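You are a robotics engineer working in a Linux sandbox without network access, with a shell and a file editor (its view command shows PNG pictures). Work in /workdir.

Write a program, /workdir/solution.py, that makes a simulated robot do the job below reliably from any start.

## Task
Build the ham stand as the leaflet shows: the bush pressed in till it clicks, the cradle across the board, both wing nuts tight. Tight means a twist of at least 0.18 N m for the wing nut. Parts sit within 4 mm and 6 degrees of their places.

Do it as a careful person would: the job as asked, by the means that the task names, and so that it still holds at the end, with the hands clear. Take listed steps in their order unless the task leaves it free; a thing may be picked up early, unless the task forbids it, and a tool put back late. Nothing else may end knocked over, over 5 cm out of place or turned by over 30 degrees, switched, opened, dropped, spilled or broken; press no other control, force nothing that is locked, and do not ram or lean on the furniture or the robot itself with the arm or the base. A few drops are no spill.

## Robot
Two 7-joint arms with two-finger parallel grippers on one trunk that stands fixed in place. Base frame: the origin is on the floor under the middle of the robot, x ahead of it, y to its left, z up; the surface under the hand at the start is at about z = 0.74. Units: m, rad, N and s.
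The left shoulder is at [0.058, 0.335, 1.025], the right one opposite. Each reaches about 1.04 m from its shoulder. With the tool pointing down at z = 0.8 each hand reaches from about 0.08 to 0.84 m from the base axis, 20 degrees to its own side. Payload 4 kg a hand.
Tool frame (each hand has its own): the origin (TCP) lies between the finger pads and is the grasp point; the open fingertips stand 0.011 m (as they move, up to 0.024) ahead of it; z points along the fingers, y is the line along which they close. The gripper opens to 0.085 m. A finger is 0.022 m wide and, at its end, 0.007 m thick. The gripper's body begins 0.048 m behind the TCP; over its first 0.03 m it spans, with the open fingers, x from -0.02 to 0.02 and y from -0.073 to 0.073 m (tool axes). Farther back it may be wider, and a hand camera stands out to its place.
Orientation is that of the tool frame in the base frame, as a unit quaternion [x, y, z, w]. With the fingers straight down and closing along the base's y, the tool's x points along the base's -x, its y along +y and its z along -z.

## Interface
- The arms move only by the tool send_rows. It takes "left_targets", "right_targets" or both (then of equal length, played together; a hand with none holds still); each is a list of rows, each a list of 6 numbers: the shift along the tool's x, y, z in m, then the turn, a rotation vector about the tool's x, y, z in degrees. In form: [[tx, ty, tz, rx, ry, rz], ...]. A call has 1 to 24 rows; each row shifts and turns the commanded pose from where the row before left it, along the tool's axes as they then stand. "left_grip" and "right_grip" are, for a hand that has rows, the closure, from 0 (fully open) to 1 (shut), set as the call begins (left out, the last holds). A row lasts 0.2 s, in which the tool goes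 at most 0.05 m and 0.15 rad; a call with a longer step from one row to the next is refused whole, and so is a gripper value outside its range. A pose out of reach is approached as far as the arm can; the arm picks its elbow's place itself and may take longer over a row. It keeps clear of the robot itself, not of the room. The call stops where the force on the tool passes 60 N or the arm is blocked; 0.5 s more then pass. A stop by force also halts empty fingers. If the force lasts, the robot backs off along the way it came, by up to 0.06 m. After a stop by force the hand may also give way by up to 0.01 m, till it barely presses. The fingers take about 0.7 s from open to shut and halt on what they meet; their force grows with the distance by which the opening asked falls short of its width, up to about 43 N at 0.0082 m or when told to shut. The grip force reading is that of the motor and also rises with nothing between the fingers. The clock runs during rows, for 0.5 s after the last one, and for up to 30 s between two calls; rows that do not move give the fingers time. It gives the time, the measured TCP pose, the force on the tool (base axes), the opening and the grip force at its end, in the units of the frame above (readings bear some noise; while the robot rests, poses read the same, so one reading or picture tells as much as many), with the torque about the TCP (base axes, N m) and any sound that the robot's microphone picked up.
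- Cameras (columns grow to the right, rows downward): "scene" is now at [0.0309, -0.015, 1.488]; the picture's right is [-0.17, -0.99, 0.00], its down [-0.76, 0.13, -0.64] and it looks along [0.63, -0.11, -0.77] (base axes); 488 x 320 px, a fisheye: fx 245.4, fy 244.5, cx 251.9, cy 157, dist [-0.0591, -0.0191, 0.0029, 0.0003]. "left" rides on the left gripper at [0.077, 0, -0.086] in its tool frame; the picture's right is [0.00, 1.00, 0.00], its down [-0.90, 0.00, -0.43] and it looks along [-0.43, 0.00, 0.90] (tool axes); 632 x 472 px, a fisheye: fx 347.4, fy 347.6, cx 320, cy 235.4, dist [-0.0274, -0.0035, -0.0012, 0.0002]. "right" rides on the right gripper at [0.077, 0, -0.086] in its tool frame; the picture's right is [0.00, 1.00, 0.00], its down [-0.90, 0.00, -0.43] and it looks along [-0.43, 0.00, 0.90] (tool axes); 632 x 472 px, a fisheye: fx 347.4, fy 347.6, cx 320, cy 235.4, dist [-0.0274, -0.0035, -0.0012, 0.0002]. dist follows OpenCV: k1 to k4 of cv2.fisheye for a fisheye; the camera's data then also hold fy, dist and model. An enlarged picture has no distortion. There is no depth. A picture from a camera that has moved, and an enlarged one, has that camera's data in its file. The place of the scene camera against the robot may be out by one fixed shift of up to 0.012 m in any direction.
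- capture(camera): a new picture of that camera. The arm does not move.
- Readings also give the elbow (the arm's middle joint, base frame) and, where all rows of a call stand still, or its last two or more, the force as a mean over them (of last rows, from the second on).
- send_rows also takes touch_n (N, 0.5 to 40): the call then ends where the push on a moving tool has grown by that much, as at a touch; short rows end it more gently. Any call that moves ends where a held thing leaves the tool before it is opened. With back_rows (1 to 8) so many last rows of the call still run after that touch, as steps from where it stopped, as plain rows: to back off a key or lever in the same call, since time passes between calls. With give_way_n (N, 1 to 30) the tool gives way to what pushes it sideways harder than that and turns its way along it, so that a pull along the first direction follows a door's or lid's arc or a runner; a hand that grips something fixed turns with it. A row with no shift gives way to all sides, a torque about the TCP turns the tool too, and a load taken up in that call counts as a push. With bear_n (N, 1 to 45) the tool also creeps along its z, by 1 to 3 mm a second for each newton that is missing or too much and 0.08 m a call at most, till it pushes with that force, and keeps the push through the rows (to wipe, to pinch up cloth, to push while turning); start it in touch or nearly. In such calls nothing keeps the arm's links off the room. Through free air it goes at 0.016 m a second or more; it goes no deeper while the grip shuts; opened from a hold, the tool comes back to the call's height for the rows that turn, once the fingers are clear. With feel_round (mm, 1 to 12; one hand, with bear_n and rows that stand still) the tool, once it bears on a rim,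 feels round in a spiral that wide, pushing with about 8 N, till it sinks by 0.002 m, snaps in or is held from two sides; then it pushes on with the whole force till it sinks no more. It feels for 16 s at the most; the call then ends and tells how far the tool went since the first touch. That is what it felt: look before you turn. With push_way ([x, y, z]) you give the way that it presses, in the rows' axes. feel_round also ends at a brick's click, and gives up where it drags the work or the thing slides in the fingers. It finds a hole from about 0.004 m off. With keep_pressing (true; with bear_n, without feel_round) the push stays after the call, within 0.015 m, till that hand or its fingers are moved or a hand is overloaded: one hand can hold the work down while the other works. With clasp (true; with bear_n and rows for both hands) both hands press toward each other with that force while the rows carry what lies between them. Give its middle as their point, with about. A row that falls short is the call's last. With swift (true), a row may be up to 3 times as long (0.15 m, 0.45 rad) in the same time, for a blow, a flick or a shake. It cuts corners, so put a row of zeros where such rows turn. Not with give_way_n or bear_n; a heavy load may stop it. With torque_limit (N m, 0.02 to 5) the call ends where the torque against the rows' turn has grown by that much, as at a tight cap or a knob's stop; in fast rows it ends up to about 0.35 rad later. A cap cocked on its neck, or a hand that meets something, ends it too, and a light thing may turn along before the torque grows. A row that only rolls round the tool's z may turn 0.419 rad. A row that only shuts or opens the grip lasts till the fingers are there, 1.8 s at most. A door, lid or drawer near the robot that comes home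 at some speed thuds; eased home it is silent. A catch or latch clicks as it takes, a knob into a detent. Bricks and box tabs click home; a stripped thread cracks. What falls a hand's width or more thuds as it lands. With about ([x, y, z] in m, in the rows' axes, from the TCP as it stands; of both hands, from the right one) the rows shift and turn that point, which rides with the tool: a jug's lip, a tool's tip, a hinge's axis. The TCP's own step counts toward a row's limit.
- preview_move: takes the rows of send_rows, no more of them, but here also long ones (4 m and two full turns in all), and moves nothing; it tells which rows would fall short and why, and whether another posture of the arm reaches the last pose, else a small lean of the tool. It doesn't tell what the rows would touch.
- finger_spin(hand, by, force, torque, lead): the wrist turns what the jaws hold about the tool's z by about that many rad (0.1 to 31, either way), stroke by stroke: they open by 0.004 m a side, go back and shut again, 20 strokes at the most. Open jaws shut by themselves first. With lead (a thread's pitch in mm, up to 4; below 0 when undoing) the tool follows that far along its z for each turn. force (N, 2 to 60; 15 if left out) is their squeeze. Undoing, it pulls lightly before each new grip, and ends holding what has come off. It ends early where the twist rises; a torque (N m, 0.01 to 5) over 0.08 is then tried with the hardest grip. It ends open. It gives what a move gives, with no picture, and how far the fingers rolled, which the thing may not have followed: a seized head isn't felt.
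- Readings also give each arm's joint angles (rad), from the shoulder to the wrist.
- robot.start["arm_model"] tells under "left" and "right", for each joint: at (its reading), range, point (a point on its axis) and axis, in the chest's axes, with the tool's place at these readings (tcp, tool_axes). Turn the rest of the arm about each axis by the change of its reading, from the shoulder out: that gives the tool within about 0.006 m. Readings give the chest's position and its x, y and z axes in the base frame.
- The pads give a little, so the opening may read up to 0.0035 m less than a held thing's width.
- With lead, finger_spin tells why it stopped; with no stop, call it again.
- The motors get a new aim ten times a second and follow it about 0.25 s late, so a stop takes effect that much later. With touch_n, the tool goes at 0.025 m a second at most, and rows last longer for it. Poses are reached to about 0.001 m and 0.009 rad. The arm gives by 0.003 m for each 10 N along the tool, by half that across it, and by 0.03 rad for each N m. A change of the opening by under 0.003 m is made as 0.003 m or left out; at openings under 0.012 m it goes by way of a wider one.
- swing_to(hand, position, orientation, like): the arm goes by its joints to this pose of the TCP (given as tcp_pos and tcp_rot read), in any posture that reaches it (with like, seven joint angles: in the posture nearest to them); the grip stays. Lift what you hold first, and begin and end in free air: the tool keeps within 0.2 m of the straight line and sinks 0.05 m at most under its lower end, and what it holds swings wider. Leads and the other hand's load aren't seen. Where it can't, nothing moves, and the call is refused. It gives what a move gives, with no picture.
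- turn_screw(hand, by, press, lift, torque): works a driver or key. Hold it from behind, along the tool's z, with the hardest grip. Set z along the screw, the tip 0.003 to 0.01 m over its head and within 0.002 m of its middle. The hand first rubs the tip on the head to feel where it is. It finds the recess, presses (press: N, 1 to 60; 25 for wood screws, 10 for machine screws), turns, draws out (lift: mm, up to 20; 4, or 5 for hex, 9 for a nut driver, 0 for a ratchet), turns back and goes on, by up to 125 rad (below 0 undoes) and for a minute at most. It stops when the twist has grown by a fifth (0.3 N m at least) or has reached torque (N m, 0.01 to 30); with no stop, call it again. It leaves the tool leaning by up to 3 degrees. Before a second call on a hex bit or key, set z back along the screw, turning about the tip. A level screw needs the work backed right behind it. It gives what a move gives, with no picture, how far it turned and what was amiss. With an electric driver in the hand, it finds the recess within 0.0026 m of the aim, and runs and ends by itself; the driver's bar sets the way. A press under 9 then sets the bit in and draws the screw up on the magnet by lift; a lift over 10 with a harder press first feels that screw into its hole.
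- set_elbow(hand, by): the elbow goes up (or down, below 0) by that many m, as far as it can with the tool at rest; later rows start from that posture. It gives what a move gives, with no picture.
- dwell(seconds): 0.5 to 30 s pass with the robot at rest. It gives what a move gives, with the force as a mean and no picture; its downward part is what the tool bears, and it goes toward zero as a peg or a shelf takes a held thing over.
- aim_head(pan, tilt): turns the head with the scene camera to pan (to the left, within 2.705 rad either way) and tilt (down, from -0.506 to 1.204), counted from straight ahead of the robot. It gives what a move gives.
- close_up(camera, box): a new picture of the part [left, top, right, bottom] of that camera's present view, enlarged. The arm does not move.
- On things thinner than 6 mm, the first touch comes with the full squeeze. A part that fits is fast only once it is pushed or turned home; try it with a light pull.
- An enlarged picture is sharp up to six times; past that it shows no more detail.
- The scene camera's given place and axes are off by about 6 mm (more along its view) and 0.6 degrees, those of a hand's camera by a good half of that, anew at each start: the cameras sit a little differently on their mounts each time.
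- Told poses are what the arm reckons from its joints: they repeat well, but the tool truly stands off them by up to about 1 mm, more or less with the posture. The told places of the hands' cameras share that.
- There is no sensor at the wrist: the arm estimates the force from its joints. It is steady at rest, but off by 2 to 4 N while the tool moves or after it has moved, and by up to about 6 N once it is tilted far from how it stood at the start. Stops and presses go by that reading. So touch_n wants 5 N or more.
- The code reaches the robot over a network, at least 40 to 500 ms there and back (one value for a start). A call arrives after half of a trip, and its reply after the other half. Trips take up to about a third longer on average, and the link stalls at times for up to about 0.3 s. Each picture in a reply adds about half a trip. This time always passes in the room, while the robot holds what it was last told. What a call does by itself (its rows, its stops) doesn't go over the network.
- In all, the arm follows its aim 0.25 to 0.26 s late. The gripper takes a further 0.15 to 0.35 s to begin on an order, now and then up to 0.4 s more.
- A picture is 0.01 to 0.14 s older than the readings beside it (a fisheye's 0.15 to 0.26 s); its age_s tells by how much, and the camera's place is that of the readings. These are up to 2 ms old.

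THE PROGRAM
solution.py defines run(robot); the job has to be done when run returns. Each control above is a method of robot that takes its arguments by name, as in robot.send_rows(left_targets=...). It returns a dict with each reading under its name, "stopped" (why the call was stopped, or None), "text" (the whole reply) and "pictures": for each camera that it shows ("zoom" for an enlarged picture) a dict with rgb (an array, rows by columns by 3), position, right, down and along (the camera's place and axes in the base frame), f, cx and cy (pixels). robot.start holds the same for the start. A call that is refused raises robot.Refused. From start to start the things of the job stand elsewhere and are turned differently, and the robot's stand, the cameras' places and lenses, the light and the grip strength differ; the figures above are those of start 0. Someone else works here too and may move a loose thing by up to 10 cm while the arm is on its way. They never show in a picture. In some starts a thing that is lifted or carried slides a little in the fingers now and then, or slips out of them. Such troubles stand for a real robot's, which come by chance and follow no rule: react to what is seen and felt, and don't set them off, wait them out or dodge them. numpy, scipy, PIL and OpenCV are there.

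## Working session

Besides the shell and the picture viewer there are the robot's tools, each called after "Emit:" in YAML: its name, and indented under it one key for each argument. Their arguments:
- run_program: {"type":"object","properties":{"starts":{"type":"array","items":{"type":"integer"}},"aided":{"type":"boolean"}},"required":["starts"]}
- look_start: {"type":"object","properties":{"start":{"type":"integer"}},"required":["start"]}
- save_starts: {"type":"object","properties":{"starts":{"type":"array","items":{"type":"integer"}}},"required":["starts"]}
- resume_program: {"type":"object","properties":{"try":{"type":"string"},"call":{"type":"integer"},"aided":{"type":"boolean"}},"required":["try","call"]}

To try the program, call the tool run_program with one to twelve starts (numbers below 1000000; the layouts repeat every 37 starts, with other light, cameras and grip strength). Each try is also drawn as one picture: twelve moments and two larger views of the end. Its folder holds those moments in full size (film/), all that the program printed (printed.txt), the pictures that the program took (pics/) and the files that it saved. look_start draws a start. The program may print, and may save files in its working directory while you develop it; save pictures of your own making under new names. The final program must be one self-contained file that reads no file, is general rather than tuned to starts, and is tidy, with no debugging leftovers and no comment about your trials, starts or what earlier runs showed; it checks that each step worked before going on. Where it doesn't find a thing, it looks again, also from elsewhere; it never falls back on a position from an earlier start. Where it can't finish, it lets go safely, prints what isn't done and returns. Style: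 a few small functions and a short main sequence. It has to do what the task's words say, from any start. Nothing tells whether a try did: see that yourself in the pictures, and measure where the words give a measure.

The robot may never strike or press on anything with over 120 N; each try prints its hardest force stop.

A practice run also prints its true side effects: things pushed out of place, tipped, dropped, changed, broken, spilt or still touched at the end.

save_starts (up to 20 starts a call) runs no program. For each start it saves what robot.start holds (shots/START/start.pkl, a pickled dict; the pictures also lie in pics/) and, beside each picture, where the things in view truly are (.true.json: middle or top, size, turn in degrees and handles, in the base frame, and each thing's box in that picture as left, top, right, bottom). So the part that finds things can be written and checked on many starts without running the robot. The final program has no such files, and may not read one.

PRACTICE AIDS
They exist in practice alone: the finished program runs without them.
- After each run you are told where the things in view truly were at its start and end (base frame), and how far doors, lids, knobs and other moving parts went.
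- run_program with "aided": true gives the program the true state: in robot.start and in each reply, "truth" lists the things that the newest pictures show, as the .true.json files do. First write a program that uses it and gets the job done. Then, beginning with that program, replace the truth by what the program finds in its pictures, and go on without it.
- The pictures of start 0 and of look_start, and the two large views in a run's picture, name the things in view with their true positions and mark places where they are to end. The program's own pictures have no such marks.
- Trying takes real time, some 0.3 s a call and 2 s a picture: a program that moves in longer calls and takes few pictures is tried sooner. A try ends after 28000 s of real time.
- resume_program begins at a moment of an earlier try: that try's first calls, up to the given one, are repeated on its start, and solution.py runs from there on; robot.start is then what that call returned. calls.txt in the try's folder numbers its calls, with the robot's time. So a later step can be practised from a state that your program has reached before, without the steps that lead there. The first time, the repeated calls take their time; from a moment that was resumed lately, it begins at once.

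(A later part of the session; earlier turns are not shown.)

```bash
cd /workdir && diff -r src src_bak83 && echo same; sed -i -E "s/(sub|between)\('([a-j]_)/\1('src\/\2/g" /tmp/e.py && python3 /tmp/e.py && diff -r src_bak83 src; cat src/g_bench.py src/i_survey.py src/j_main.py src/z_run.py
```

```text
same
diff -r src_bak83/b_parts.py src/b_parts.py
157a158
>                + [((x, 0, z), Y, 56, 6) for x in (7, -7) for z in (70, 100, 130)]
diff -r src_bak83/e_hand.py src/e_hand.py
72c72
< EMPTY, SLIDE = 0.6 * MM, 0.15
---
> EMPTY, SLIDE, HOP = 0.6 * MM, 0.15, 0.8
317c317
<         if not any(self.can_swing(self.here, station, relief) and self.swing(station) for station in easy):
---
>         if not any(self.can_swing(self.here, station, relief) and self.cross(station, relief) for station in easy):
354c354
<         """Swings to a station or, if that is declined, glides along the same arc; gives whether it got there.
---
>         """Swings to a station, and glides along the same arc where that is declined; gives whether it got there.
356c356,357
<         The arm may stand in another posture than was planned, so the arc is checked once more from where it is.
---
>         It goes in short hops, since the robot may take a long swing by a way of its own. The arm may stand in another
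>         posture than was planned, so the arc is checked once more before each.
358,368c359,372
<         start, steps = self.here, int(np.abs(station.angles - self.angles).max() / 0.1) + 2
<         if self.room_along(self.arc(start, station, 30), relief) < 15 * MM:
<             trace("recheck", self.name, self.angles, station.angles)
<             return False
<         if not self.swing(station):
<             self.glide(*self.arc(start, station, steps)[1:], wary=True)
<             trace("arc", self.angles, six(inv(station.pose) @ self.pose), self.reply["stopped"])
<         if self.reached(station.pose) and swivel(self.pose, station.pose) < 5:
<             return True
<         self.refusals.append(np.r_[start.angles, station.angles])
<         return False
---
>         for hops in range(int(np.abs(station.angles - self.angles).max() / HOP) + 1, 0, -1):
>             start = self.here
>             if self.room_along(self.arc(start, station, 30), relief) < 15 * MM:
>                 trace("recheck", self.name, self.angles, station.angles)
>                 return False
>             hop = Station(self.arc(start, station, hops + 1)[1], start.angles + (station.angles - start.angles) / hops, 0)
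>             if not self.swing(hop):
>                 self.glide(*self.arc(start, hop, 9)[1:], wary=True)
>                 trace("arc", self.angles, six(inv(hop.pose) @ self.pose), self.reply["stopped"])
>             trace("astray", self.name, hop.angles, self.angles) if np.abs(hop.angles - self.angles).max() > 0.25 else None
>             if not self.reached(hop.pose) or swivel(self.pose, hop.pose) > 5:
>                 self.refusals.append(np.r_[start.angles, station.angles])
>                 return False
>         return True
diff -r src_bak83/g_bench.py src/g_bench.py
30c30
<         self.stocked, self.doubts, self.voids, self.mishaps = False, [], [], 0
---
>         self.stocked, self.doubts, self.voids, self.mishaps, self.mend = False, [], [], 0, np.eye(4)
37c37
<         """The relief of all things and hands but some; a hand's load is left out with it."""
---
>         """The relief of all things and hands but some, and their loads. A lost upright may still be in its seat."""
39c39,43
<         return Relief([thing for thing in self.things + self.hands if thing not in left_out])
---
>         ghosts = [Thing(UPRIGHT, pose=self.board.pose @ part.seat) for part in self.parts if self.misses_upright([part])]
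>         return Relief([thing for thing in self.things + self.hands + ghosts if thing not in left_out])
> 
>     def misses_upright(self, things):
>         return self.stocked and any(thing.kind is UPRIGHT and thing.pose is None for thing in things)
diff -r src_bak83/i_survey.py src/i_survey.py
32c32,36
<     if known is None or norm(spot(pose) - spot(known)) > 30 * MM or swivel(pose, known) > 4:
---
>     if not bench.stocked:
>         return bench.shift_board(pose)
>     pose = bench.mend @ pose @ turn("z", 180 * (swivel(pose, known) > 90))
>     trace("spotted", six(pose @ inv(known))[5], (spot(pose) - spot(known)) / MM)
>     if norm(spot(pose) - spot(known)) > 15 * MM or swivel(pose, known) > 3:
52c56
<     mend = shift(*measure_board(bench))
---
>     bench.mend = shift(*measure_board(bench))
54c58
<         thing.pose = None if thing.pose is None else mend @ thing.pose
---
>         thing.pose = None if thing.pose is None else bench.mend @ thing.pose
97c101
<         if tray.pose is not None and norm(spot(tray.pose) - centre) < 0.05:
---
>         if tray.pose is not None and norm(spot(tray.pose) - centre) < 0.15:
129,130c133,134
<         centre = np.r_[place[:2], TABLE]
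<         hand = vantage(bench, bench.hands, square(centre + 30 * MM * UP, 0.08), FROM_ABOVE)
---
>         centre, height = np.r_[place[:2], TABLE], 75 * MM if bench.misses_upright(wanted) else 30 * MM
>         hand = vantage(bench, bench.hands, square(centre + height * UP, 0.08), FROM_ABOVE)
176a181,182
>     if thing.seated and not bench.mishaps:
>         raise Trouble(f"the {thing.kind.name} is not where it was", thing)
diff -r src_bak83/j_main.py src/j_main.py
76c76,79
<     """Runs a step and gives whether it went well; notes the things that a mishap in it leaves in doubt."""
---
>     """Runs a step and gives whether it went well; notes the things that a mishap in it leaves in doubt.
> 
>     The board may have been pushed where a seated part is in doubt, or where one mishap follows another.
>     """
83d85
<         bench.doubt(*getattr(trouble, "doubts", ()))
84a87,90
>         doubts = getattr(trouble, "doubts", ())
>         if bench.stocked and (bench.mishaps % 4 == 0 or any(thing.seated for thing in doubts)):
>             bench.doubt(bench.board)
>         bench.doubt(*doubts)
89,90c95,96
<     for _ in range(120):
<         if (bench.undone or bench.doubts) and bench.mishaps < 12:
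---
>     for _ in range(150):
>         if (bench.undone or bench.doubts) and bench.mishaps < 15:


# ---------------------------------------------------------------- the bench

def parts_in_order():
    """The parts in the leaflet's order, each with its seat on the board and the places on other parts that bear it."""
    def place(x, y, z, yaw=0):
        return shift(x * MM, y * MM, z * MM) @ turn("z", yaw)

    bush = Thing(BUSH, place(0, -125, -14))
    uprights = [Thing(UPRIGHT, place(42, 135, -16, 180)), Thing(UPRIGHT, place(-42, 135, -16))]
    grooves = [(upright, np.array([5, 0, 156]) * MM) for upright in uprights]
    studs = [(upright, np.array([-3, 0, 232]) * MM) for upright in uprights]
    return [Thing(DISH, place(0, 10, -5.1)), bush, Thing(CRADLE, place(0, -125, -7), [(bush, 23 * MM * UP)]), *uprights,
            Thing(BRACE, place(0, 135, 80), grooves), Thing(SADDLE, place(0, 135, 140), studs),
            *(Thing(SLEEVE, place(x, 135, 166), [stud]) for x, stud in zip((45, -45), studs)),
            Thing(BAR, place(0, 135, 196), studs),
            *(Thing(NUT, place(x, 135, 209.8), [stud]) for x, stud in zip((45, -45), studs))]


class Bench:
    """The robot's hands and all that it knows to be on the table."""

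    def __init__(self, robot):
        self.robot, self.hands = robot, [Hand(robot, "left"), Hand(robot, "right")]
        self.board, self.trays, self.parts = Thing(BOARD), [Thing(TRAY), Thing(TRAY)], parts_in_order()
        self.leaflet, self.holder = Thing(LEAFLET), Thing(HOLDER)
        self.battens = {kind: Thing(BATTENS[kind]) for kind in BATTENS}
        self.things = [self.board, *self.trays, self.leaflet, self.holder, *self.parts, *self.battens.values()]
        self.stocked, self.doubts, self.voids, self.mishaps, self.mend = False, [], [], 0, np.eye(4)

    @property
    def undone(self):
        return [part for part in self.parts if not part.done]

    def relief(self, *left_out):
        """The relief of all things and hands but some, and their loads. A lost upright may still be in its seat."""
        left_out += tuple(hand.load for hand in self.hands if hand in left_out)
        ghosts = [Thing(UPRIGHT, pose=self.board.pose @ part.seat) for part in self.parts if self.misses_upright([part])]
        return Relief([thing for thing in self.things + self.hands + ghosts if thing not in left_out])

    def misses_upright(self, things):
        return self.stocked and any(thing.kind is UPRIGHT and thing.pose is None for thing in things)

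    def doubt(self, *things):
        self.doubts += [thing for thing in things if thing not in self.doubts]

    def other(self, hand):
        return self.hands[hand is self.hands[0]]

    def shift_board(self, pose):
        for part in self.parts:
            if part.seated:
                part.pose = pose @ inv(self.board.pose) @ part.pose
        self.board.pose = pose

    def make_way(self, hand):
        """Takes the other hand aside."""
        other = self.other(hand)
        if norm(spot(other.pose) - spot(other.home)) > 0.02:
            other.park(self.relief(other))


# ---------------------------------------------------------------- finding things

def head_view(robot, points):
    """The scene camera's enlarged picture round some points."""
    lens = robot.capture(camera="scene")["pictures"]["scene"]
    eye = camera_pose(lens)
    return View(close_up(robot, "scene", lens, carry(inv(eye), points), 300, 0), eye)


def find_big(robot, kind, places):
    """Looks for a big thing with the scene camera, at one place after another; gives its pose or None."""
    for x, y in places:
        centre = np.array([x, y, TABLE])
        robot.aim_head(pan=float(np.arctan2(y, x) / 2), tilt=0.7 if kind is LEAFLET else 0.85)
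        view = head_view(robot, np.vstack([square(centre, 0.3), centre + UP * (0.35 if kind is LEAFLET else 0)]))
        worth, T = spy(Chart(view, centre, 0.2 + kind.solid.size / 2, 3 * MM), kind, kind.lays(4), 6, 8)[0]
        trace("big", [view], kind.solid, T, worth, T)
        if worth > 0.5:
            ray = carry(T, kind.solid.middle) - spot(view.pose)
            return shift(*ray / ray[2] * (kind.rests[0][2, 3] + TABLE - T[2, 3])) @ levelled(T, STANDING)
    return None


def spot_board(bench):
    """Finds roughly where the board is with the scene camera."""
    known = bench.board.pose
    pose = find_big(bench.robot, BOARD, [(0.65, 0.07), (0.65, -0.15), (0.65, 0.25), (0.5, 0), (0.8, 0)])
    if pose is None:
        raise Trouble("the board is not to be seen")
    if not bench.stocked:
        return bench.shift_board(pose)
    pose = bench.mend @ pose @ turn("z", 180 * (swivel(pose, known) > 90))
    trace("spotted", six(pose @ inv(known))[5], (spot(pose) - spot(known)) / MM)
    if norm(spot(pose) - spot(known)) > 15 * MM or swivel(pose, known) > 3:
        bench.shift_board(pose)


def measure_board(bench):
    """Measures the board from above with a hand's camera; gives by how much that mends its place."""
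    board, rough = bench.board, spot(bench.board.pose)
    hand = vantage(bench, bench.hands, square(rough, 0.08), FROM_ABOVE)
    if hand:
        bench.shift_board(refit_flat(board, hand.view(board.points, bench.relief(hand).blockers, widest=460)))
    return spot(board.pose) - rough


def find_furniture(bench):
    """Finds the board, the trays at its ends and the leaflet behind it."""
    spot_board(bench)
    x, y = spot(bench.board.pose)[:2]
    for tray, side in zip(bench.trays, (0.33, -0.33)):
        tray.pose = find_big(bench.robot, TRAY, [(x - 0.05, y + side), (x - 0.05, y + 1.4 * side)])
    bench.leaflet.pose = find_big(bench.robot, LEAFLET, [(x + 0.25, y + side) for side in (0, 0.2, -0.2)])
    bench.mend = shift(*measure_board(bench))
    for thing in [*bench.trays, bench.leaflet]:
        thing.pose = None if thing.pose is None else bench.mend @ thing.pose


def refit_flat(thing, view):
    """Betters the pose of the board or a tray from a wide view."""
    T, match, _ = fit([view], thing.kind.solid, thing.pose, freedom((14, 14, 0.01), (0.002, 0.002, 2)), 8)
    trace("flat", [view], thing.kind.solid, T, match, thing.pose)
    return T if match > SEEN else thing.pose


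def confirm(bench, hand, kind, guess):
    """Makes sure of a sighting in a closer picture and in one from aside; gives the pose or None."""
    points, relief = carry(guess, kind.solid.points), bench.relief(hand)
    views = [hand.view(points, relief.blockers)]
    T, match, _ = identify(views, kind, guess, relief)
    trace("cand", kind.name, match, views[0].tint(kind, T), carry(T, kind.solid.middle) / MM)
    if match < SURE or views[0].tint(kind, T) < 0.4:
        return None
    views = look(hand, points, relief, views)
    T, match, _ = identify(views, kind, T, relief)
    over_ground, over_things = hover(kind, T, relief)
    trace("ground", match, over_ground / MM, over_things / MM, buried(bench, kind, T), weakest(views, kind.solid, T))
    borne = over_ground > -5 * MM and over_things < 15 * MM and not buried(bench, kind, T)
    return T if borne and credible(bench, kind, T, match, views) else None


def credible(bench, kind, T, match, views):
    """Whether a sighting matches well enough, in all directions; it takes more where the hands have come to nothing."""
    misses = sum(norm(carry(T, kind.solid.middle) - void) < 8 * MM for void in bench.voids)
    return match > SURE + 0.1 * min(misses, 2) and weakest(views, kind.solid, T) > (0.7 if kind is BRACE else 0.4)


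def buried(bench, kind, T):
    """Whether a pose would put a part well into the wood of the board, or under the leaflet."""
    points = carry(raised(T, 3 * MM), kind.solid.points)
    in_wood = BOARD.solid.holds(carry(inv(bench.board.pose), points) + square(np.zeros(3), 3 * MM)[:, None]).all(0).any()
    return in_wood or np.mean(points[:, 2] + 3 * MM < Relief([bench.leaflet]).height(points)) > 0.2


def survey(bench, hand, centre, wanted):
    """Looks for the wanted things round a place, the big ones first. One that was lost may lie on others."""
    view = hand.view(square(centre, 0.2), widest=420)
    for tray in bench.trays:
        if tray.pose is not None and norm(spot(tray.pose) - centre) < 0.15:
            tray.pose = refit_flat(tray, view)
    chart = Chart(view, centre, 0.27, 1.2 * MM)
    for kind in sorted({thing.kind for thing in wanted}, key=lambda kind: -kind.solid.size):
        lays = [raised(poses, height * MM) for poses in kind.lays(np.clip(0.4 / kind.solid.size, 3, 15))
                for height in (6, 27)[:1 + bench.stocked]]
        doubts = 0
        for worth, guess in spy(chart, kind, lays, 6, 3, rivals(bench, kind)):
            missing = [thing for thing in wanted if thing.kind is kind and thing.pose is None]
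            trace("worth", kind.name, worth, spot(guess) / MM) if missing and (worth > 0.4 or not doubts) else None
            if not missing or worth < 0.5 or doubts == 3:
                break
            taken = view.sample(view.cover(rivals(bench, kind)), view.pixels(kind.top(guess))[None])
            if taken.mean() < 0.4 and hover(kind, guess, bench.relief(hand))[0] > -12 * MM:
                missing[0].pose = confirm(bench, hand, kind, guess)
                doubts += missing[0].pose is None


def rivals(bench, kind):
    """The shapes of the known things that a sighting of this kind must not be on."""
    return [shape for thing in bench.parts + [bench.holder] for shape in thing.shapes
            if thing.kind is kind or thing.seated or not bench.stocked]


def find_parts(bench, wanted, places):
    """Looks for things at some places, and then all over the table, the nearest places first."""
    middle = spot(bench.board.pose)
    grid = [middle + [x, y, 0] for x, y in product((-0.15, 0.02, 0.19), np.arange(-0.6, 0.7, 0.2))]
    grid.sort(key=lambda point: min(norm(point - place) for place in places[-1:]))
    for place in places + grid:
        if all(thing.pose is not None for thing in wanted if thing.seat is not None):
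            return
        centre, height = np.r_[place[:2], TABLE], 75 * MM if bench.misses_upright(wanted) else 30 * MM
        hand = vantage(bench, bench.hands, square(centre + height * UP, 0.08), FROM_ABOVE)
        if hand:
            survey(bench, hand, centre, [thing for thing in wanted if thing.pose is None])


def side_views(bench, points):
    hand = vantage(bench, bench.hands, points, FROM_ASIDE)
    return look(hand, points, bench.relief(hand)) if hand else []


def note_place(bench, thing, T, views):
    """Notes where some views show a part, and whether that is in its seat."""
    thing.pose = T
    near = norm(thing.middle - carry(bench.board.pose @ thing.seat, thing.kind.solid.middle)) < 12 * MM
    thing.seated = near and sits(thing.kind, T, find_seat(bench, thing, views))


def fit_to_seat(views, kind, seat):
    """Fits a part that is in a seat, or has stuck on its way down into it."""
    tie = freedom(3, (1.5, 1.5, 50 if kind in (CRADLE, NUT) else 1.5))
    return best_fit(views, kind.solid, [raised(seat, height) for height in np.arange(0, kind.depth, 10 * MM)], tie)


def look_in_seat(bench, thing):
    """Looks whether a lost part has fallen into its seat, keeping clear of it as if it had."""
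    kind, seat = thing.kind, bench.board.pose @ thing.seat
    thing.pose = seat
    try:
        views = side_views(bench, np.vstack([thing.points, thing.points + kind.depth / 2 * UP]))
    finally:
        thing.pose = None
    found = views and fit_to_seat(views, kind, seat)
    trace("inseat", views, kind.solid, *found[:2], seat) if found else None
    if found and found.match > (SEEN if kind is NUT else 0.75):
        note_place(bench, thing, found.pose, views)


def find_again(bench, thing):
    """Looks anew at a thing that is in doubt, and searches for it if it has gone."""
    if thing is bench.board:
        stand_clear(bench)
        spot_board(bench)
        return measure_board(bench)
    middle, views = thing.middle, side_views(bench, thing.points)
    found = views and identify(views, thing.kind, thing.pose, bench.relief(thing, *bench.hands))
    if found and credible(bench, thing.kind, found.pose, found.match, views):
        return note_place(bench, thing, found.pose, views)
    if thing.seated and not bench.mishaps:
        raise Trouble(f"the {thing.kind.name} is not where it was", thing)
    thing.pose, thing.seated = None, False
    thing.kind.admit_odd_rests()
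    if norm((middle - spot(bench.board.pose @ thing.seat))[:2]) < 40 * MM:
        look_in_seat(bench, thing)
    find_parts(bench, [thing], [middle])


def search_all(bench, thing):
    """Searches for a lost part in its seat and all over the table."""
    bench.voids.clear()
    thing.kind.admit_odd_rests()
    look_in_seat(bench, thing)
    find_parts(bench, [thing], [spot(bench.board.pose)])
    if thing.pose is None:
        bench.mishaps += 2
        raise Trouble(f"the {thing.kind.name} is not to be seen")


# ---------------------------------------------------------------- the job

def take_stock(bench):
    """Tunes the hands' cameras and finds everything on the table."""
    for hand in bench.hands:
        hand.park(bench.relief(hand))
        hand.calibrate()
    find_furniture(bench)
    find_parts(bench, bench.parts + [bench.holder], [spot(tray.pose) for tray in bench.trays if tray.pose is not None])
    for part in (part for part in bench.parts if part.pose is not None):
        if part.kind is CRADLE and part.pose[2, 2] > 0.9 and bench.holder.pose is None:
            bench.holder.pose = part.pose @ shift(z=-2 * MM)
        if part.kind in BATTENS and hover(part.kind, part.pose, bench.relief(part, *bench.hands))[0] > 4 * MM:
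            bench.battens[part.kind].pose = shift(*part.middle[:2], TRAY_FLOOR) @ turn("z", heading(part.pose[:3, 0]))
    bench.stocked = True


def advance(bench, part):
    """Does the next thing that a part needs."""
    if part.pose is None:
        return search_all(bench, part)
    if part.seated:
        return (press_home if part.kind is BUSH else screw_down)(bench, part)
    move = next_move(bench, part)
    if not move:
        if bench.mishaps:
            bench.voids.append(part.middle)
            sweep_out(bench, part)
        raise Trouble(f"no hand gets at the {part.kind.name}", part)
    if pick(bench, move):
        (seat_part if move.seats else set_down)(bench, move.hand, move.goal)
        move.thing.shunned.clear()


def let_go(bench):
    """Empties the hands and takes them up from the things."""
    for hand in bench.hands:
        thing, hand.load = hand.load, None
        if thing:
            bench.doubt(thing)
            hand.open(0)
            hand.load = thing if hand.width > EMPTY else None
        if hand.load:
            put_aside(bench, hand)
        if bench.relief(hand).room(hand.pose[None], hand.hull(), 10)[0] < 10 * MM:
            hand.glide(backed(hand.pose, STANDOFF), pace=15 * MM, touch_n=12)


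def stand_clear(bench):
    """Empties the hands and takes them aside; one may have to wait for the other."""
    let_go(bench)
    with suppress(Trouble):
        bench.make_way(bench.hands[1])
    for hand in bench.hands:
        bench.make_way(hand)


def next_step(bench):
    """Clears up after a mishap, or else goes on with the first part that is not done."""
    (stand_clear if bench.mishaps % 3 == 2 else let_go)(bench)
    if not bench.stocked:
        take_stock(bench)
    elif bench.doubts:
        find_again(bench, bench.doubts.pop(0))
    else:
        part = bench.undone[0]
        advance(bench, part)
        bench.mishaps *= not part.done
        if not bench.undone:
            bench.doubt(*(part for part in bench.parts if part.kind in (DISH, CRADLE)))


def attempt(step, bench):
    """Runs a step and gives whether it went well; notes the things that a mishap in it leaves in doubt.

    The board may have been pushed where a seated part is in doubt, or where one mishap follows another.
    """
    try:
        step(bench)
        return True
    except Exception as trouble:
        print(f"Setback: {trouble}.")
        trace("TROUBLE", trouble)
        bench.mishaps += 1
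        doubts = getattr(trouble, "doubts", ())
        if bench.stocked and (bench.mishaps % 4 == 0 or any(thing.seated for thing in doubts)):
            bench.doubt(bench.board)
        bench.doubt(*doubts)
        return False


def build(bench):
    for _ in range(150):
        if (bench.undone or bench.doubts) and bench.mishaps < 15:
            attempt(next_step, bench)
    any(attempt(stand_clear, bench) for _ in range(3))


def run(robot):
    bench = Bench(robot)
    build(bench)
    undone = ", ".join(part.kind.name for part in bench.undone)
    print(f"Not done: {undone}." if undone else "The ham stand is built.")
```

```bash
cd /workdir && cat src/e_hand.py
```

```text
# ---------------------------------------------------------------- the things on the table

TABLE, TRAY_FLOOR = 0.74, 0.744


class Thing:
    """A thing of some kind at a pose; a part also has a seat on the board and the parts that bear it there."""

    def __init__(self, kind, seat=None, bearers=(), pose=None):
        self.kind, self.seat, self.bearers, self.pose = kind, seat, bearers, pose
        self.seated, self.fast, self.shunned = False, kind not in (BUSH, NUT), []

    @property
    def done(self):
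        return self.seated and self.fast

    @property
    def points(self):
        return carry(self.pose, self.kind.solid.points)

    @property
    def middle(self):
        return carry(self.pose, self.kind.solid.middle)

    @property
    def shapes(self):
        return [] if self.pose is None else [(self.kind.solid, self.pose)]


class Relief:
    """The height of whatever stands on the table, to the millimetre; a low layer leaves out what only hangs over it."""

    CORNER, SHAPE, LOW = np.array([0.1, -0.9]), (1200, 1800, 2), TABLE + 0.097

    def __init__(self, things):
        shapes = [shape for thing in things for shape in thing.shapes]
        self.blockers = [(solid, T) for solid, T in shapes if solid is not TRAY.solid]
        self.maps = {0: np.full(self.SHAPE, TABLE, np.float32)}
        for points in (carry(T, solid.skin) for solid, T in shapes):
            for layer in (1, 0)[:1 + (points[:, 2].min() < self.LOW + 3 * MM)]:
                np.maximum.at(self.maps[0][..., layer], self.cells(points), points[:, 2].astype(np.float32))

    def cells(self, points):
        return tuple(np.clip((points[..., i] - self.CORNER[i]) / MM, 0, self.SHAPE[i] - 1).astype(np.int32) for i in (0, 1))

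    def height(self, points, margin=1):
        """The greatest height within a margin (mm) of each point."""
        if margin not in self.maps:
            self.maps[margin] = cv2.dilate(self.maps[0], np.ones((2 * margin + 1,) * 2, np.uint8))
        return self.maps[margin][(*self.cells(points), (points[..., 2] > self.LOW).astype(np.int32))]

    def room(self, poses, points, margin):
        """For each pose, how far the points that it carries stay above everything within the margin."""
        points = carry(poses.astype(np.float32), points.astype(np.float32))
        return (points[..., 2] - self.height(points, margin)).min(-1)


class Trouble(Exception):
    """A step did not go as it should, and some things may not be where they are thought to be."""

    def __init__(self, what, *doubts):
        super().__init__(what)
        self.doubts = doubts


# ---------------------------------------------------------------- hands

CAMERA = shift(0.077, 0, -0.086) @ turn("y", -25.56) @ turn("z", 90)
DOWN = turn("y", 180)
EMPTY, SLIDE, HOP = 0.6 * MM, 0.15, 0.8
DICE = np.random.default_rng(0)
PLAIN_EXITS = list(product((0, 0.05), (0, 0.03, 0.07, 0.12, 0.18, 0.25), [0]))
ALL_EXITS = list(product((0, 0.02, 0.04, 0.09), (0, 0.05, 0.11, 0.19), (0, -0.08, 0.08)))
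Station = namedtuple("Station", "pose angles toll")


def backed(T, distance):
    return T @ shift(z=-distance)


def straight(A, B):
    """Some poses on the straight way from one to another."""
    return np.array([between(A, B, part) for part in np.linspace(0, 1, int(norm(spot(B) - spot(A)) / (10 * MM)) + 9)])


class Hand:
    """One arm with its gripper and camera. It keeps its measured pose and what it holds."""

    def __init__(self, robot, name):
        self.robot, self.name, start = robot, name, robot.start
        chest = shift(*start["chest position"])
        chest[:3, :3] = np.array(start["chest axes"]).T
        self.arm, self.lens, self.mount = Arm(start["arm_model"][name], chest), start["pictures"][name], CAMERA
        self.side = np.sign(self.arm.shoulder[1])
        self.home = shift(*self.arm.shoulder + [0.36, 0.1 * self.side, 0.06]) @ turn("z", 180) @ DOWN
        self.load, self.in_hand, self.origin, self.heard, self.refusals = None, None, None, "", []
        self.stand, self.drift, self.cramped = self.home, np.eye(4), False
        self.note(start)

    @property
    def fingers(self):
        return fingers(round(self.width / MM))

    @property
    def shapes(self):
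        return [(self.fingers, self.pose), (BODY, self.pose)]

    @property
    def here(self):
        return Station(self.pose, self.angles, 0)

    def note(self, reply):
        """Takes in the readings."""
        rot, place, self.angles, self.width, self.force = (np.array(reply[f"{self.name}_{key}"]) for key in (
            "tcp_rot", "tcp_pos", "joint angles", "width", "wrist_force"))
        self.pose, self.reply = twist(np.r_[place, Rotation.from_quat(rot).as_rotvec()]), reply
        self.heard += "".join(line for line in reply["text"].splitlines() if line.startswith("heard"))
        self.parted = "left the tool" in str(reply.get("stopped"))
        if self.load:
            self.load.pose = self.pose @ self.in_hand
            if self.width < EMPTY or self.parted:
                raise Trouble(f"the {self.load.kind.name} slipped", self.load)

    def hold(self, pose):
        """Notes where the load is."""
        self.in_hand, self.load.pose = inv(self.pose) @ pose, pose

    def reached(self, T):
        return not self.reply["stopped"] and norm(spot(T) - spot(self.pose)) < 15 * MM

    def targets(self, rows):
        return {self.name + "_targets": np.c_[np.array(rows)[:, :3], np.degrees(np.array(rows)[:, 3:])].tolist()}

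    def send(self, rows, **options):
        self.note(self.robot.send_rows(**self.targets(rows), **options))

    def glide(self, *poses, pace=30 * MM, wary=False, **options):
        """Goes straight from pose to pose, by so much a row, if wary only where in reach; gives whether it got there."""
        path = [self.pose]
        for A, B in zip((self.pose, *poses), poses):
            count = int(max(norm(spot(B) - spot(A)) / pace, swivel(A, B) / 7)) + 1
            path += [between(A, B, (step + 1) / count) for step in range(count)]
        for first in range(0, len(path) - 1, 24):
            leg = path[first:first + 25]
            rows = [untwist(inv(a) @ b) for a, b in zip(leg, leg[1:])]
            if wary and "fall short" in self.robot.preview_move(**self.targets(rows))["text"]:
                trace("declined", first, len(path))
                return False
            self.send(rows, **options)
            if not self.reached(leg[-1]):
                self.cramped = "out of reach" in self.reply["text"]
                return False
        return True

    def go(self, *poses, **options):
        if not (self.glide(*poses, **options) or self.parted and self.glide(*poses, **options)):
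            raise Trouble(f"the {self.name} arm was held up")

    def roll(self, degrees, pace, **options):
        count = int(abs(degrees) / pace) + 1
        self.send([np.radians([0, 0, 0, 0, 0, degrees / count])] * count, **options)

    def open(self, opening):
        """Sets the opening, in millimetres."""
        if abs(self.width / MM - opening) > 1.5 or not opening:
            self.send([np.zeros(6)], **{self.name + "_grip": float(max(0, 1 - opening / 85.3))})

    def settle(self):
        self.note(self.robot.dwell(seconds=0.5))

    def burden(self, slides=(0, SLIDE)):
        """Points on the load, in the tool frame, as it is after slides by some parts of its height."""
        solid = self.load.kind.solid
        return np.vstack([carry(self.in_hand @ shift(z=-slide * solid.high[2]), solid.points[::3]) for slide in slides])

    def hull(self, *slides):
        """Points on the hand and its load, in the tool frame."""
        return np.vstack([self.fingers.points, BODY_SKIN, self.burden(*slides) if self.load else np.zeros((0, 3))])

    def is_free(self, path, relief, least):
        """Whether a path is no tighter than its ends, of which the last has some room."""
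        hulls = [(self.hull([0]), 0), (self.hull([0]), 3), (BODY_SKIN, 9)] + [(self.hull(), 3)] * bool(self.load)
        rooms = [relief.room(path, hull, margin) for hull, margin in hulls]
        return all(room[-1] > least and room.min() >= min(room[[0, -1]].min(), 5 * MM) - 1e-4 for room in rooms)

    def can_glide(self, A, B, relief, near, least=-np.inf):
        """Whether the straight way is free, and in reach in about the posture that the arm has."""
        path = straight(A, B)
        angles, cost = self.arm.posture(thinned(path[:0:-1], 8), near)
        return np.isfinite(cost) and np.abs(angles - near).max() < 1.5 and self.is_free(path, relief, least)

    def arc(self, first, last, count):
        """The tool's poses while the joints turn evenly from one station to another."""
        part = np.linspace(0, 1, count)[:, None]
        path = self.arm.tool_pose(first.angles + part * (last.angles - first.angles))
        ends = [np.r_[spot(T) - spot(P), untwist(T @ inv(P))[3:]] for T, P in ((first.pose, path[0]), (last.pose, path[-1]))]
        return np.array([nudged(T, mend) for T, mend in zip(path, (1 - part) * ends[0] + part * ends[1])])

    def can_swing(self, first, last, relief):
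        path = self.arc(first, last, 30)
        stray = norm(spot(path) - np.linspace(spot(first.pose), spot(last.pose), 30), axis=1).max()
        sinks = path[[0, -1], 2, 3].min() - path[:, 2, 3].min()
        return stray < 0.19 and sinks < 0.045 and self.room_along(path, relief) > 20 * MM

    def room_along(self, path, relief):
        return relief.room(path, self.hull()[::2], 20).min()

    def withdrawn(self, T, height):
        """The pose raised, and drawn towards the shoulder as far as the arm's length asks."""
        way = spot(backed(raised(T, height), self.arm.lengths[2])) - self.arm.shoulder
        excess = norm(way[:2]) - np.sqrt(max(0.71 ** 2 - way[2] ** 2, 0))
        return shift(*-way[:2] / norm(way[:2]) * np.clip(excess, 0, height), height) @ T

    @cached_property
    def stations(self):
        """Easy postures high over the table, to swing by."""
        places = self.arm.shoulder + np.array([[0.3, 0.08, -0.05], [0.32, -0.1, -0.05]]) * [1, self.side, 1]
        trunks = self.arm.postures(np.array([at(place, DOWN) for place in places]))[0][:, 2, :4]
        wrists = [(0, 1.3), (0, 0.6), *product((-1.5, 1.5), (-1, -0.45, 0.45, 1))]
        angles = np.array([np.r_[trunk, wrist, roll] for trunk, wrist, roll in product(trunks, wrists, (-2, 0, 2))])
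        return [Station(T, q, 0) for T, q in zip(self.arm.tool_pose(angles), angles)]

    def exits(self, T, angles, relief, moves, toll=0):
        """Stations with room to swing that are a straight way off a pose: back, up and to the side."""
        poses = [shift(y=aside) @ self.withdrawn(backed(T, back), up) for back, up, aside in moves]
        roomy = relief.room(np.array(poses), self.hull(), 20) > 21 * MM
        return [Station(T, angles, toll)] * int(roomy[0]) + [
            Station(P, self.arm.posture([P], angles)[0], toll + 0.8 + 7 * norm(spot(P) - spot(T)))
            for P, free in zip(poses[1:], roomy[1:]) if free and self.can_glide(T, P, relief, angles)]

    def route(self, starts, goals, relief):
        """The quickest chain of swings from a start to a goal, as its stations; empty where there is none."""
        def time(a, b):
            return 2 + 3 * np.abs(a.angles - b.angles).max() + b.toll

        stations = goals + self.stations + starts
        ahead = [0] * len(goals) + [min(time(a, goal) for goal in goals) for a in stations[len(goals):]]
        heap, done = [(a.toll, a.toll, [i]) for i, a in enumerate(starts, len(stations) - len(starts))], set()
        for _ in range(1500):
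            if not heap:
                break
            _, spent, way = heapq.heappop(heap)
            leg = [stations[i] for i in way[-2:]]
            if way[-1] in done or len(leg) > 1 and (self.refused(*leg) or not self.can_swing(*leg, relief)):
                continue
            if way[-1] < len(goals):
                return [stations[i] for i in way]
            done.add(way[-1])
            for i, b in enumerate(goals + self.stations):
                heapq.heappush(heap, (spent + time(leg[-1], b) + ahead[i], spent + time(leg[-1], b), way + [i]))
        return []

    def refused(self, a, b):
        return any(np.abs(np.r_[a.angles, b.angles] - swing).max() < 0.3 for swing in self.refusals)

    def way_to(self, T, postures, relief):
        """The stations that lead to a pose in one of some postures; empty where there are none."""
        for moves in (PLAIN_EXITS, ALL_EXITS):
            goals = [goal for angles, cost in postures for goal in self.exits(T, angles, relief, moves, 3 * cost)]
            way = goals and self.route(self.exits(self.pose, self.angles, relief, moves), goals, relief)
            if way:
                break
        return way

    def travel(self, T, relief, then=()):
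        """Goes through free air to a pose, in a posture that also suits those that follow; gives whether it could."""
        self.stand, self.drift = T, np.eye(4)
        for _ in range(12):
            if self.cramped:
                self.ease(relief)
            postures = self.arm.choices([T, *then], self.angles)
            alike = postures and np.abs(postures[0][0] - self.angles).max() < 0.7
            if alike and self.can_glide(self.pose, T, relief, self.angles):
                self.approach(T)
                return True
            way = self.way_to(T, postures, relief)
            if way and self.follow(way, relief):
                self.approach(T)
                return True
            if not way and not (postures and self.escape(relief)):
                trace("noway", len(postures))
                break
        return False

    def follow(self, way, relief):
        self.approach(way[0].pose)
        return all(self.cross(station, relief) for station in way[1:])

    def escape(self, relief):
        """Makes for an easy station, by a wriggle where no route leads to one; gives whether that changed anything."""
        if any(np.abs(station.angles - self.angles).max() < 0.3 for station in self.stations):
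            return False
        way = self.route(self.exits(self.pose, self.angles, relief, ALL_EXITS), self.stations, relief)
        trace("escape", self.name, self.angles, len(way))
        if not way:
            return self.wriggle(relief)
        self.follow(way, relief)
        return True

    def wriggle(self, relief):
        """Glides to some pose nearby that is roomier, nearer home and suits the arm better; gives whether it found one."""
        poses = np.array([nudged(self.pose, six) for six in DICE.uniform(-1, 1, (600, 6)) * np.repeat([0.12, 0.6], 3)])
        angles, cost = self.arm.postures(poses)
        cost = (cost + np.abs(angles - self.angles).max(2)).min(1) + 5 * norm(spot(poses) - spot(self.home), axis=1)
        cost -= 20 * np.minimum(relief.room(poses, self.hull(), 20), 0.15)
        trace("wriggle", self.name, self.angles, spot(self.pose), np.sort(cost)[:3])
        return any(self.is_free(straight(self.pose, T), relief, 6 * MM) and self.glide(T, wary=True, touch_n=12)
                   for T in poses[np.argsort(cost)[:100]])

    def ease(self, relief):
        """Frees an arm that has fallen short: swings it to an easier posture, or else wriggles."""
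        poses = [self.withdrawn(self.pose, up) for up in (0, 0.05, 0.1)]
        easy = [Station(T, angles, 0) for T in poses for angles, _ in self.arm.choices([T], self.angles)]
        trace("ease", self.name, self.angles, spot(self.pose), len(easy))
        if not any(self.can_swing(self.here, station, relief) and self.cross(station, relief) for station in easy):
            self.wriggle(relief)
        self.cramped = False

    def approach(self, T):
        """Glides to a pose. A load may have slid, so with one it comes down by feel, and backs off from a touch."""
        start = self.pose
        if self.load and T[2, 3] < start[2, 3] - 3 * MM:
            if not self.glide(T, touch_n=15):
                self.glide(start)
                raise Trouble(f"the {self.load.kind.name} was held up on its way down")
        elif norm(spot(T) - spot(start)) > 3 * MM or swivel(T, start) > 2:
            self.go(T)

    def reach(self, T, relief, then=()):
        if not self.travel(T, relief, then):
            raise Trouble(f"the {self.name} arm finds no free way")

    def park(self, relief):
        """Goes aside with the fingers down, turned as the wrist likes it."""
        poses = np.array([self.home @ turn("z", yaw) for yaw in range(0, 360, 30)])
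        angles, cost = self.arm.postures(poses)
        self.reach(poses[(cost + np.abs(angles - self.angles).max(2)).min(1).argmin()], relief)

    def swing(self, station):
        """Goes to a station by the joints; gives whether the robot took that on."""
        trace("swing", self.name, self.angles, station.angles)
        try:
            self.note(self.robot.swing_to(hand=self.name, position=spot(station.pose).tolist(), like=station.angles.tolist(),
                                          orientation=Rotation.from_matrix(station.pose[:3, :3]).as_quat().tolist()))
        except self.robot.Refused:
            return False
        if self.reply["stopped"]:
            raise Trouble(f"the {self.name} arm was held up")
        return True

    def cross(self, station, relief):
        """Swings to a station, and glides along the same arc where that is declined; gives whether it got there.

        It goes in short hops, since the robot may take a long swing by a way of its own. The arm may stand in another
        posture than was planned, so the arc is checked once more before each.
        """
        for hops in range(int(np.abs(station.angles - self.angles).max() / HOP) + 1, 0, -1):
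            start = self.here
            if self.room_along(self.arc(start, station, 30), relief) < 15 * MM:
                trace("recheck", self.name, self.angles, station.angles)
                return False
            hop = Station(self.arc(start, station, hops + 1)[1], start.angles + (station.angles - start.angles) / hops, 0)
            if not self.swing(hop):
                self.glide(*self.arc(start, hop, 9)[1:], wary=True)
                trace("arc", self.angles, six(inv(hop.pose) @ self.pose), self.reply["stopped"])
            trace("astray", self.name, hop.angles, self.angles) if np.abs(hop.angles - self.angles).max() > 0.25 else None
            if not self.reached(hop.pose) or swivel(self.pose, hop.pose) > 5:
                self.refusals.append(np.r_[start.angles, station.angles])
                return False
        return True

    def view(self, points, blockers=(), widest=330):
        """An enlarged picture round some points, in which the fingers and other shapes may be in the way."""
        self.settle()
        picture = close_up(self.robot, self.name, self.lens, carry(inv(self.pose @ self.mount), points), widest)
        self.pose = at(spot(self.pose), camera_pose(picture) @ inv(CAMERA))
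        return View(picture, self.drift @ self.pose @ self.mount, [(self.fingers, self.pose), (PALM, self.pose), *blockers])

    def calibrate(self):
        """Finds how the camera sits on the hand from where it sees the finger pads."""
        views, pads = [], []
        for opening in (21, 76):
            self.open(opening)
            self.settle()
            pads.append(pad_sides(self.width / MM))
            corners = carry(inv(CAMERA), pads[-1].points)
            views.append(View(close_up(self.robot, self.name, self.lens, corners, 330, 30), np.eye(4)))
        T, match, _ = fit(views, pads, inv(CAMERA), freedom(3, 0.3))
        if match > 0.6:
            self.mount = inv(T)
        return match


def camera_pose(picture):
    T = shift(*picture["position"])
    T[:3, :3] = Rotation.from_matrix(np.array([picture[axis] for axis in ("right", "down", "along")]).T).as_matrix()
    return T


def close_up(robot, camera, lens, points, widest, border=12):
    """The camera's enlarged picture round points that are given in its own frame."""
    aside = norm(points[:, :2], axis=1, keepdims=True) + 1e-9
    off_axis = np.arctan2(aside, points[:, 2:])
    pixels = lens["f"] * points[:, :2] / aside * off_axis * (1 + lens["dist"][0] * off_axis ** 2) + [lens["cx"], lens["cy"]]
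    size = np.array(lens["rgb"].shape[1::-1])
    low, high = np.clip(pixels.min(0), 0, size), np.clip(pixels.max(0), 0, size)
    side = np.clip((high - low).max() + 2 * border, size[0] / 6, min(widest, size[1]))
    corner = np.clip((low + high - side) / 2, 0, size - side)
    return robot.close_up(camera=camera, box=np.r_[corner, corner + side].astype(int).tolist())["pictures"]["zoom"]
```

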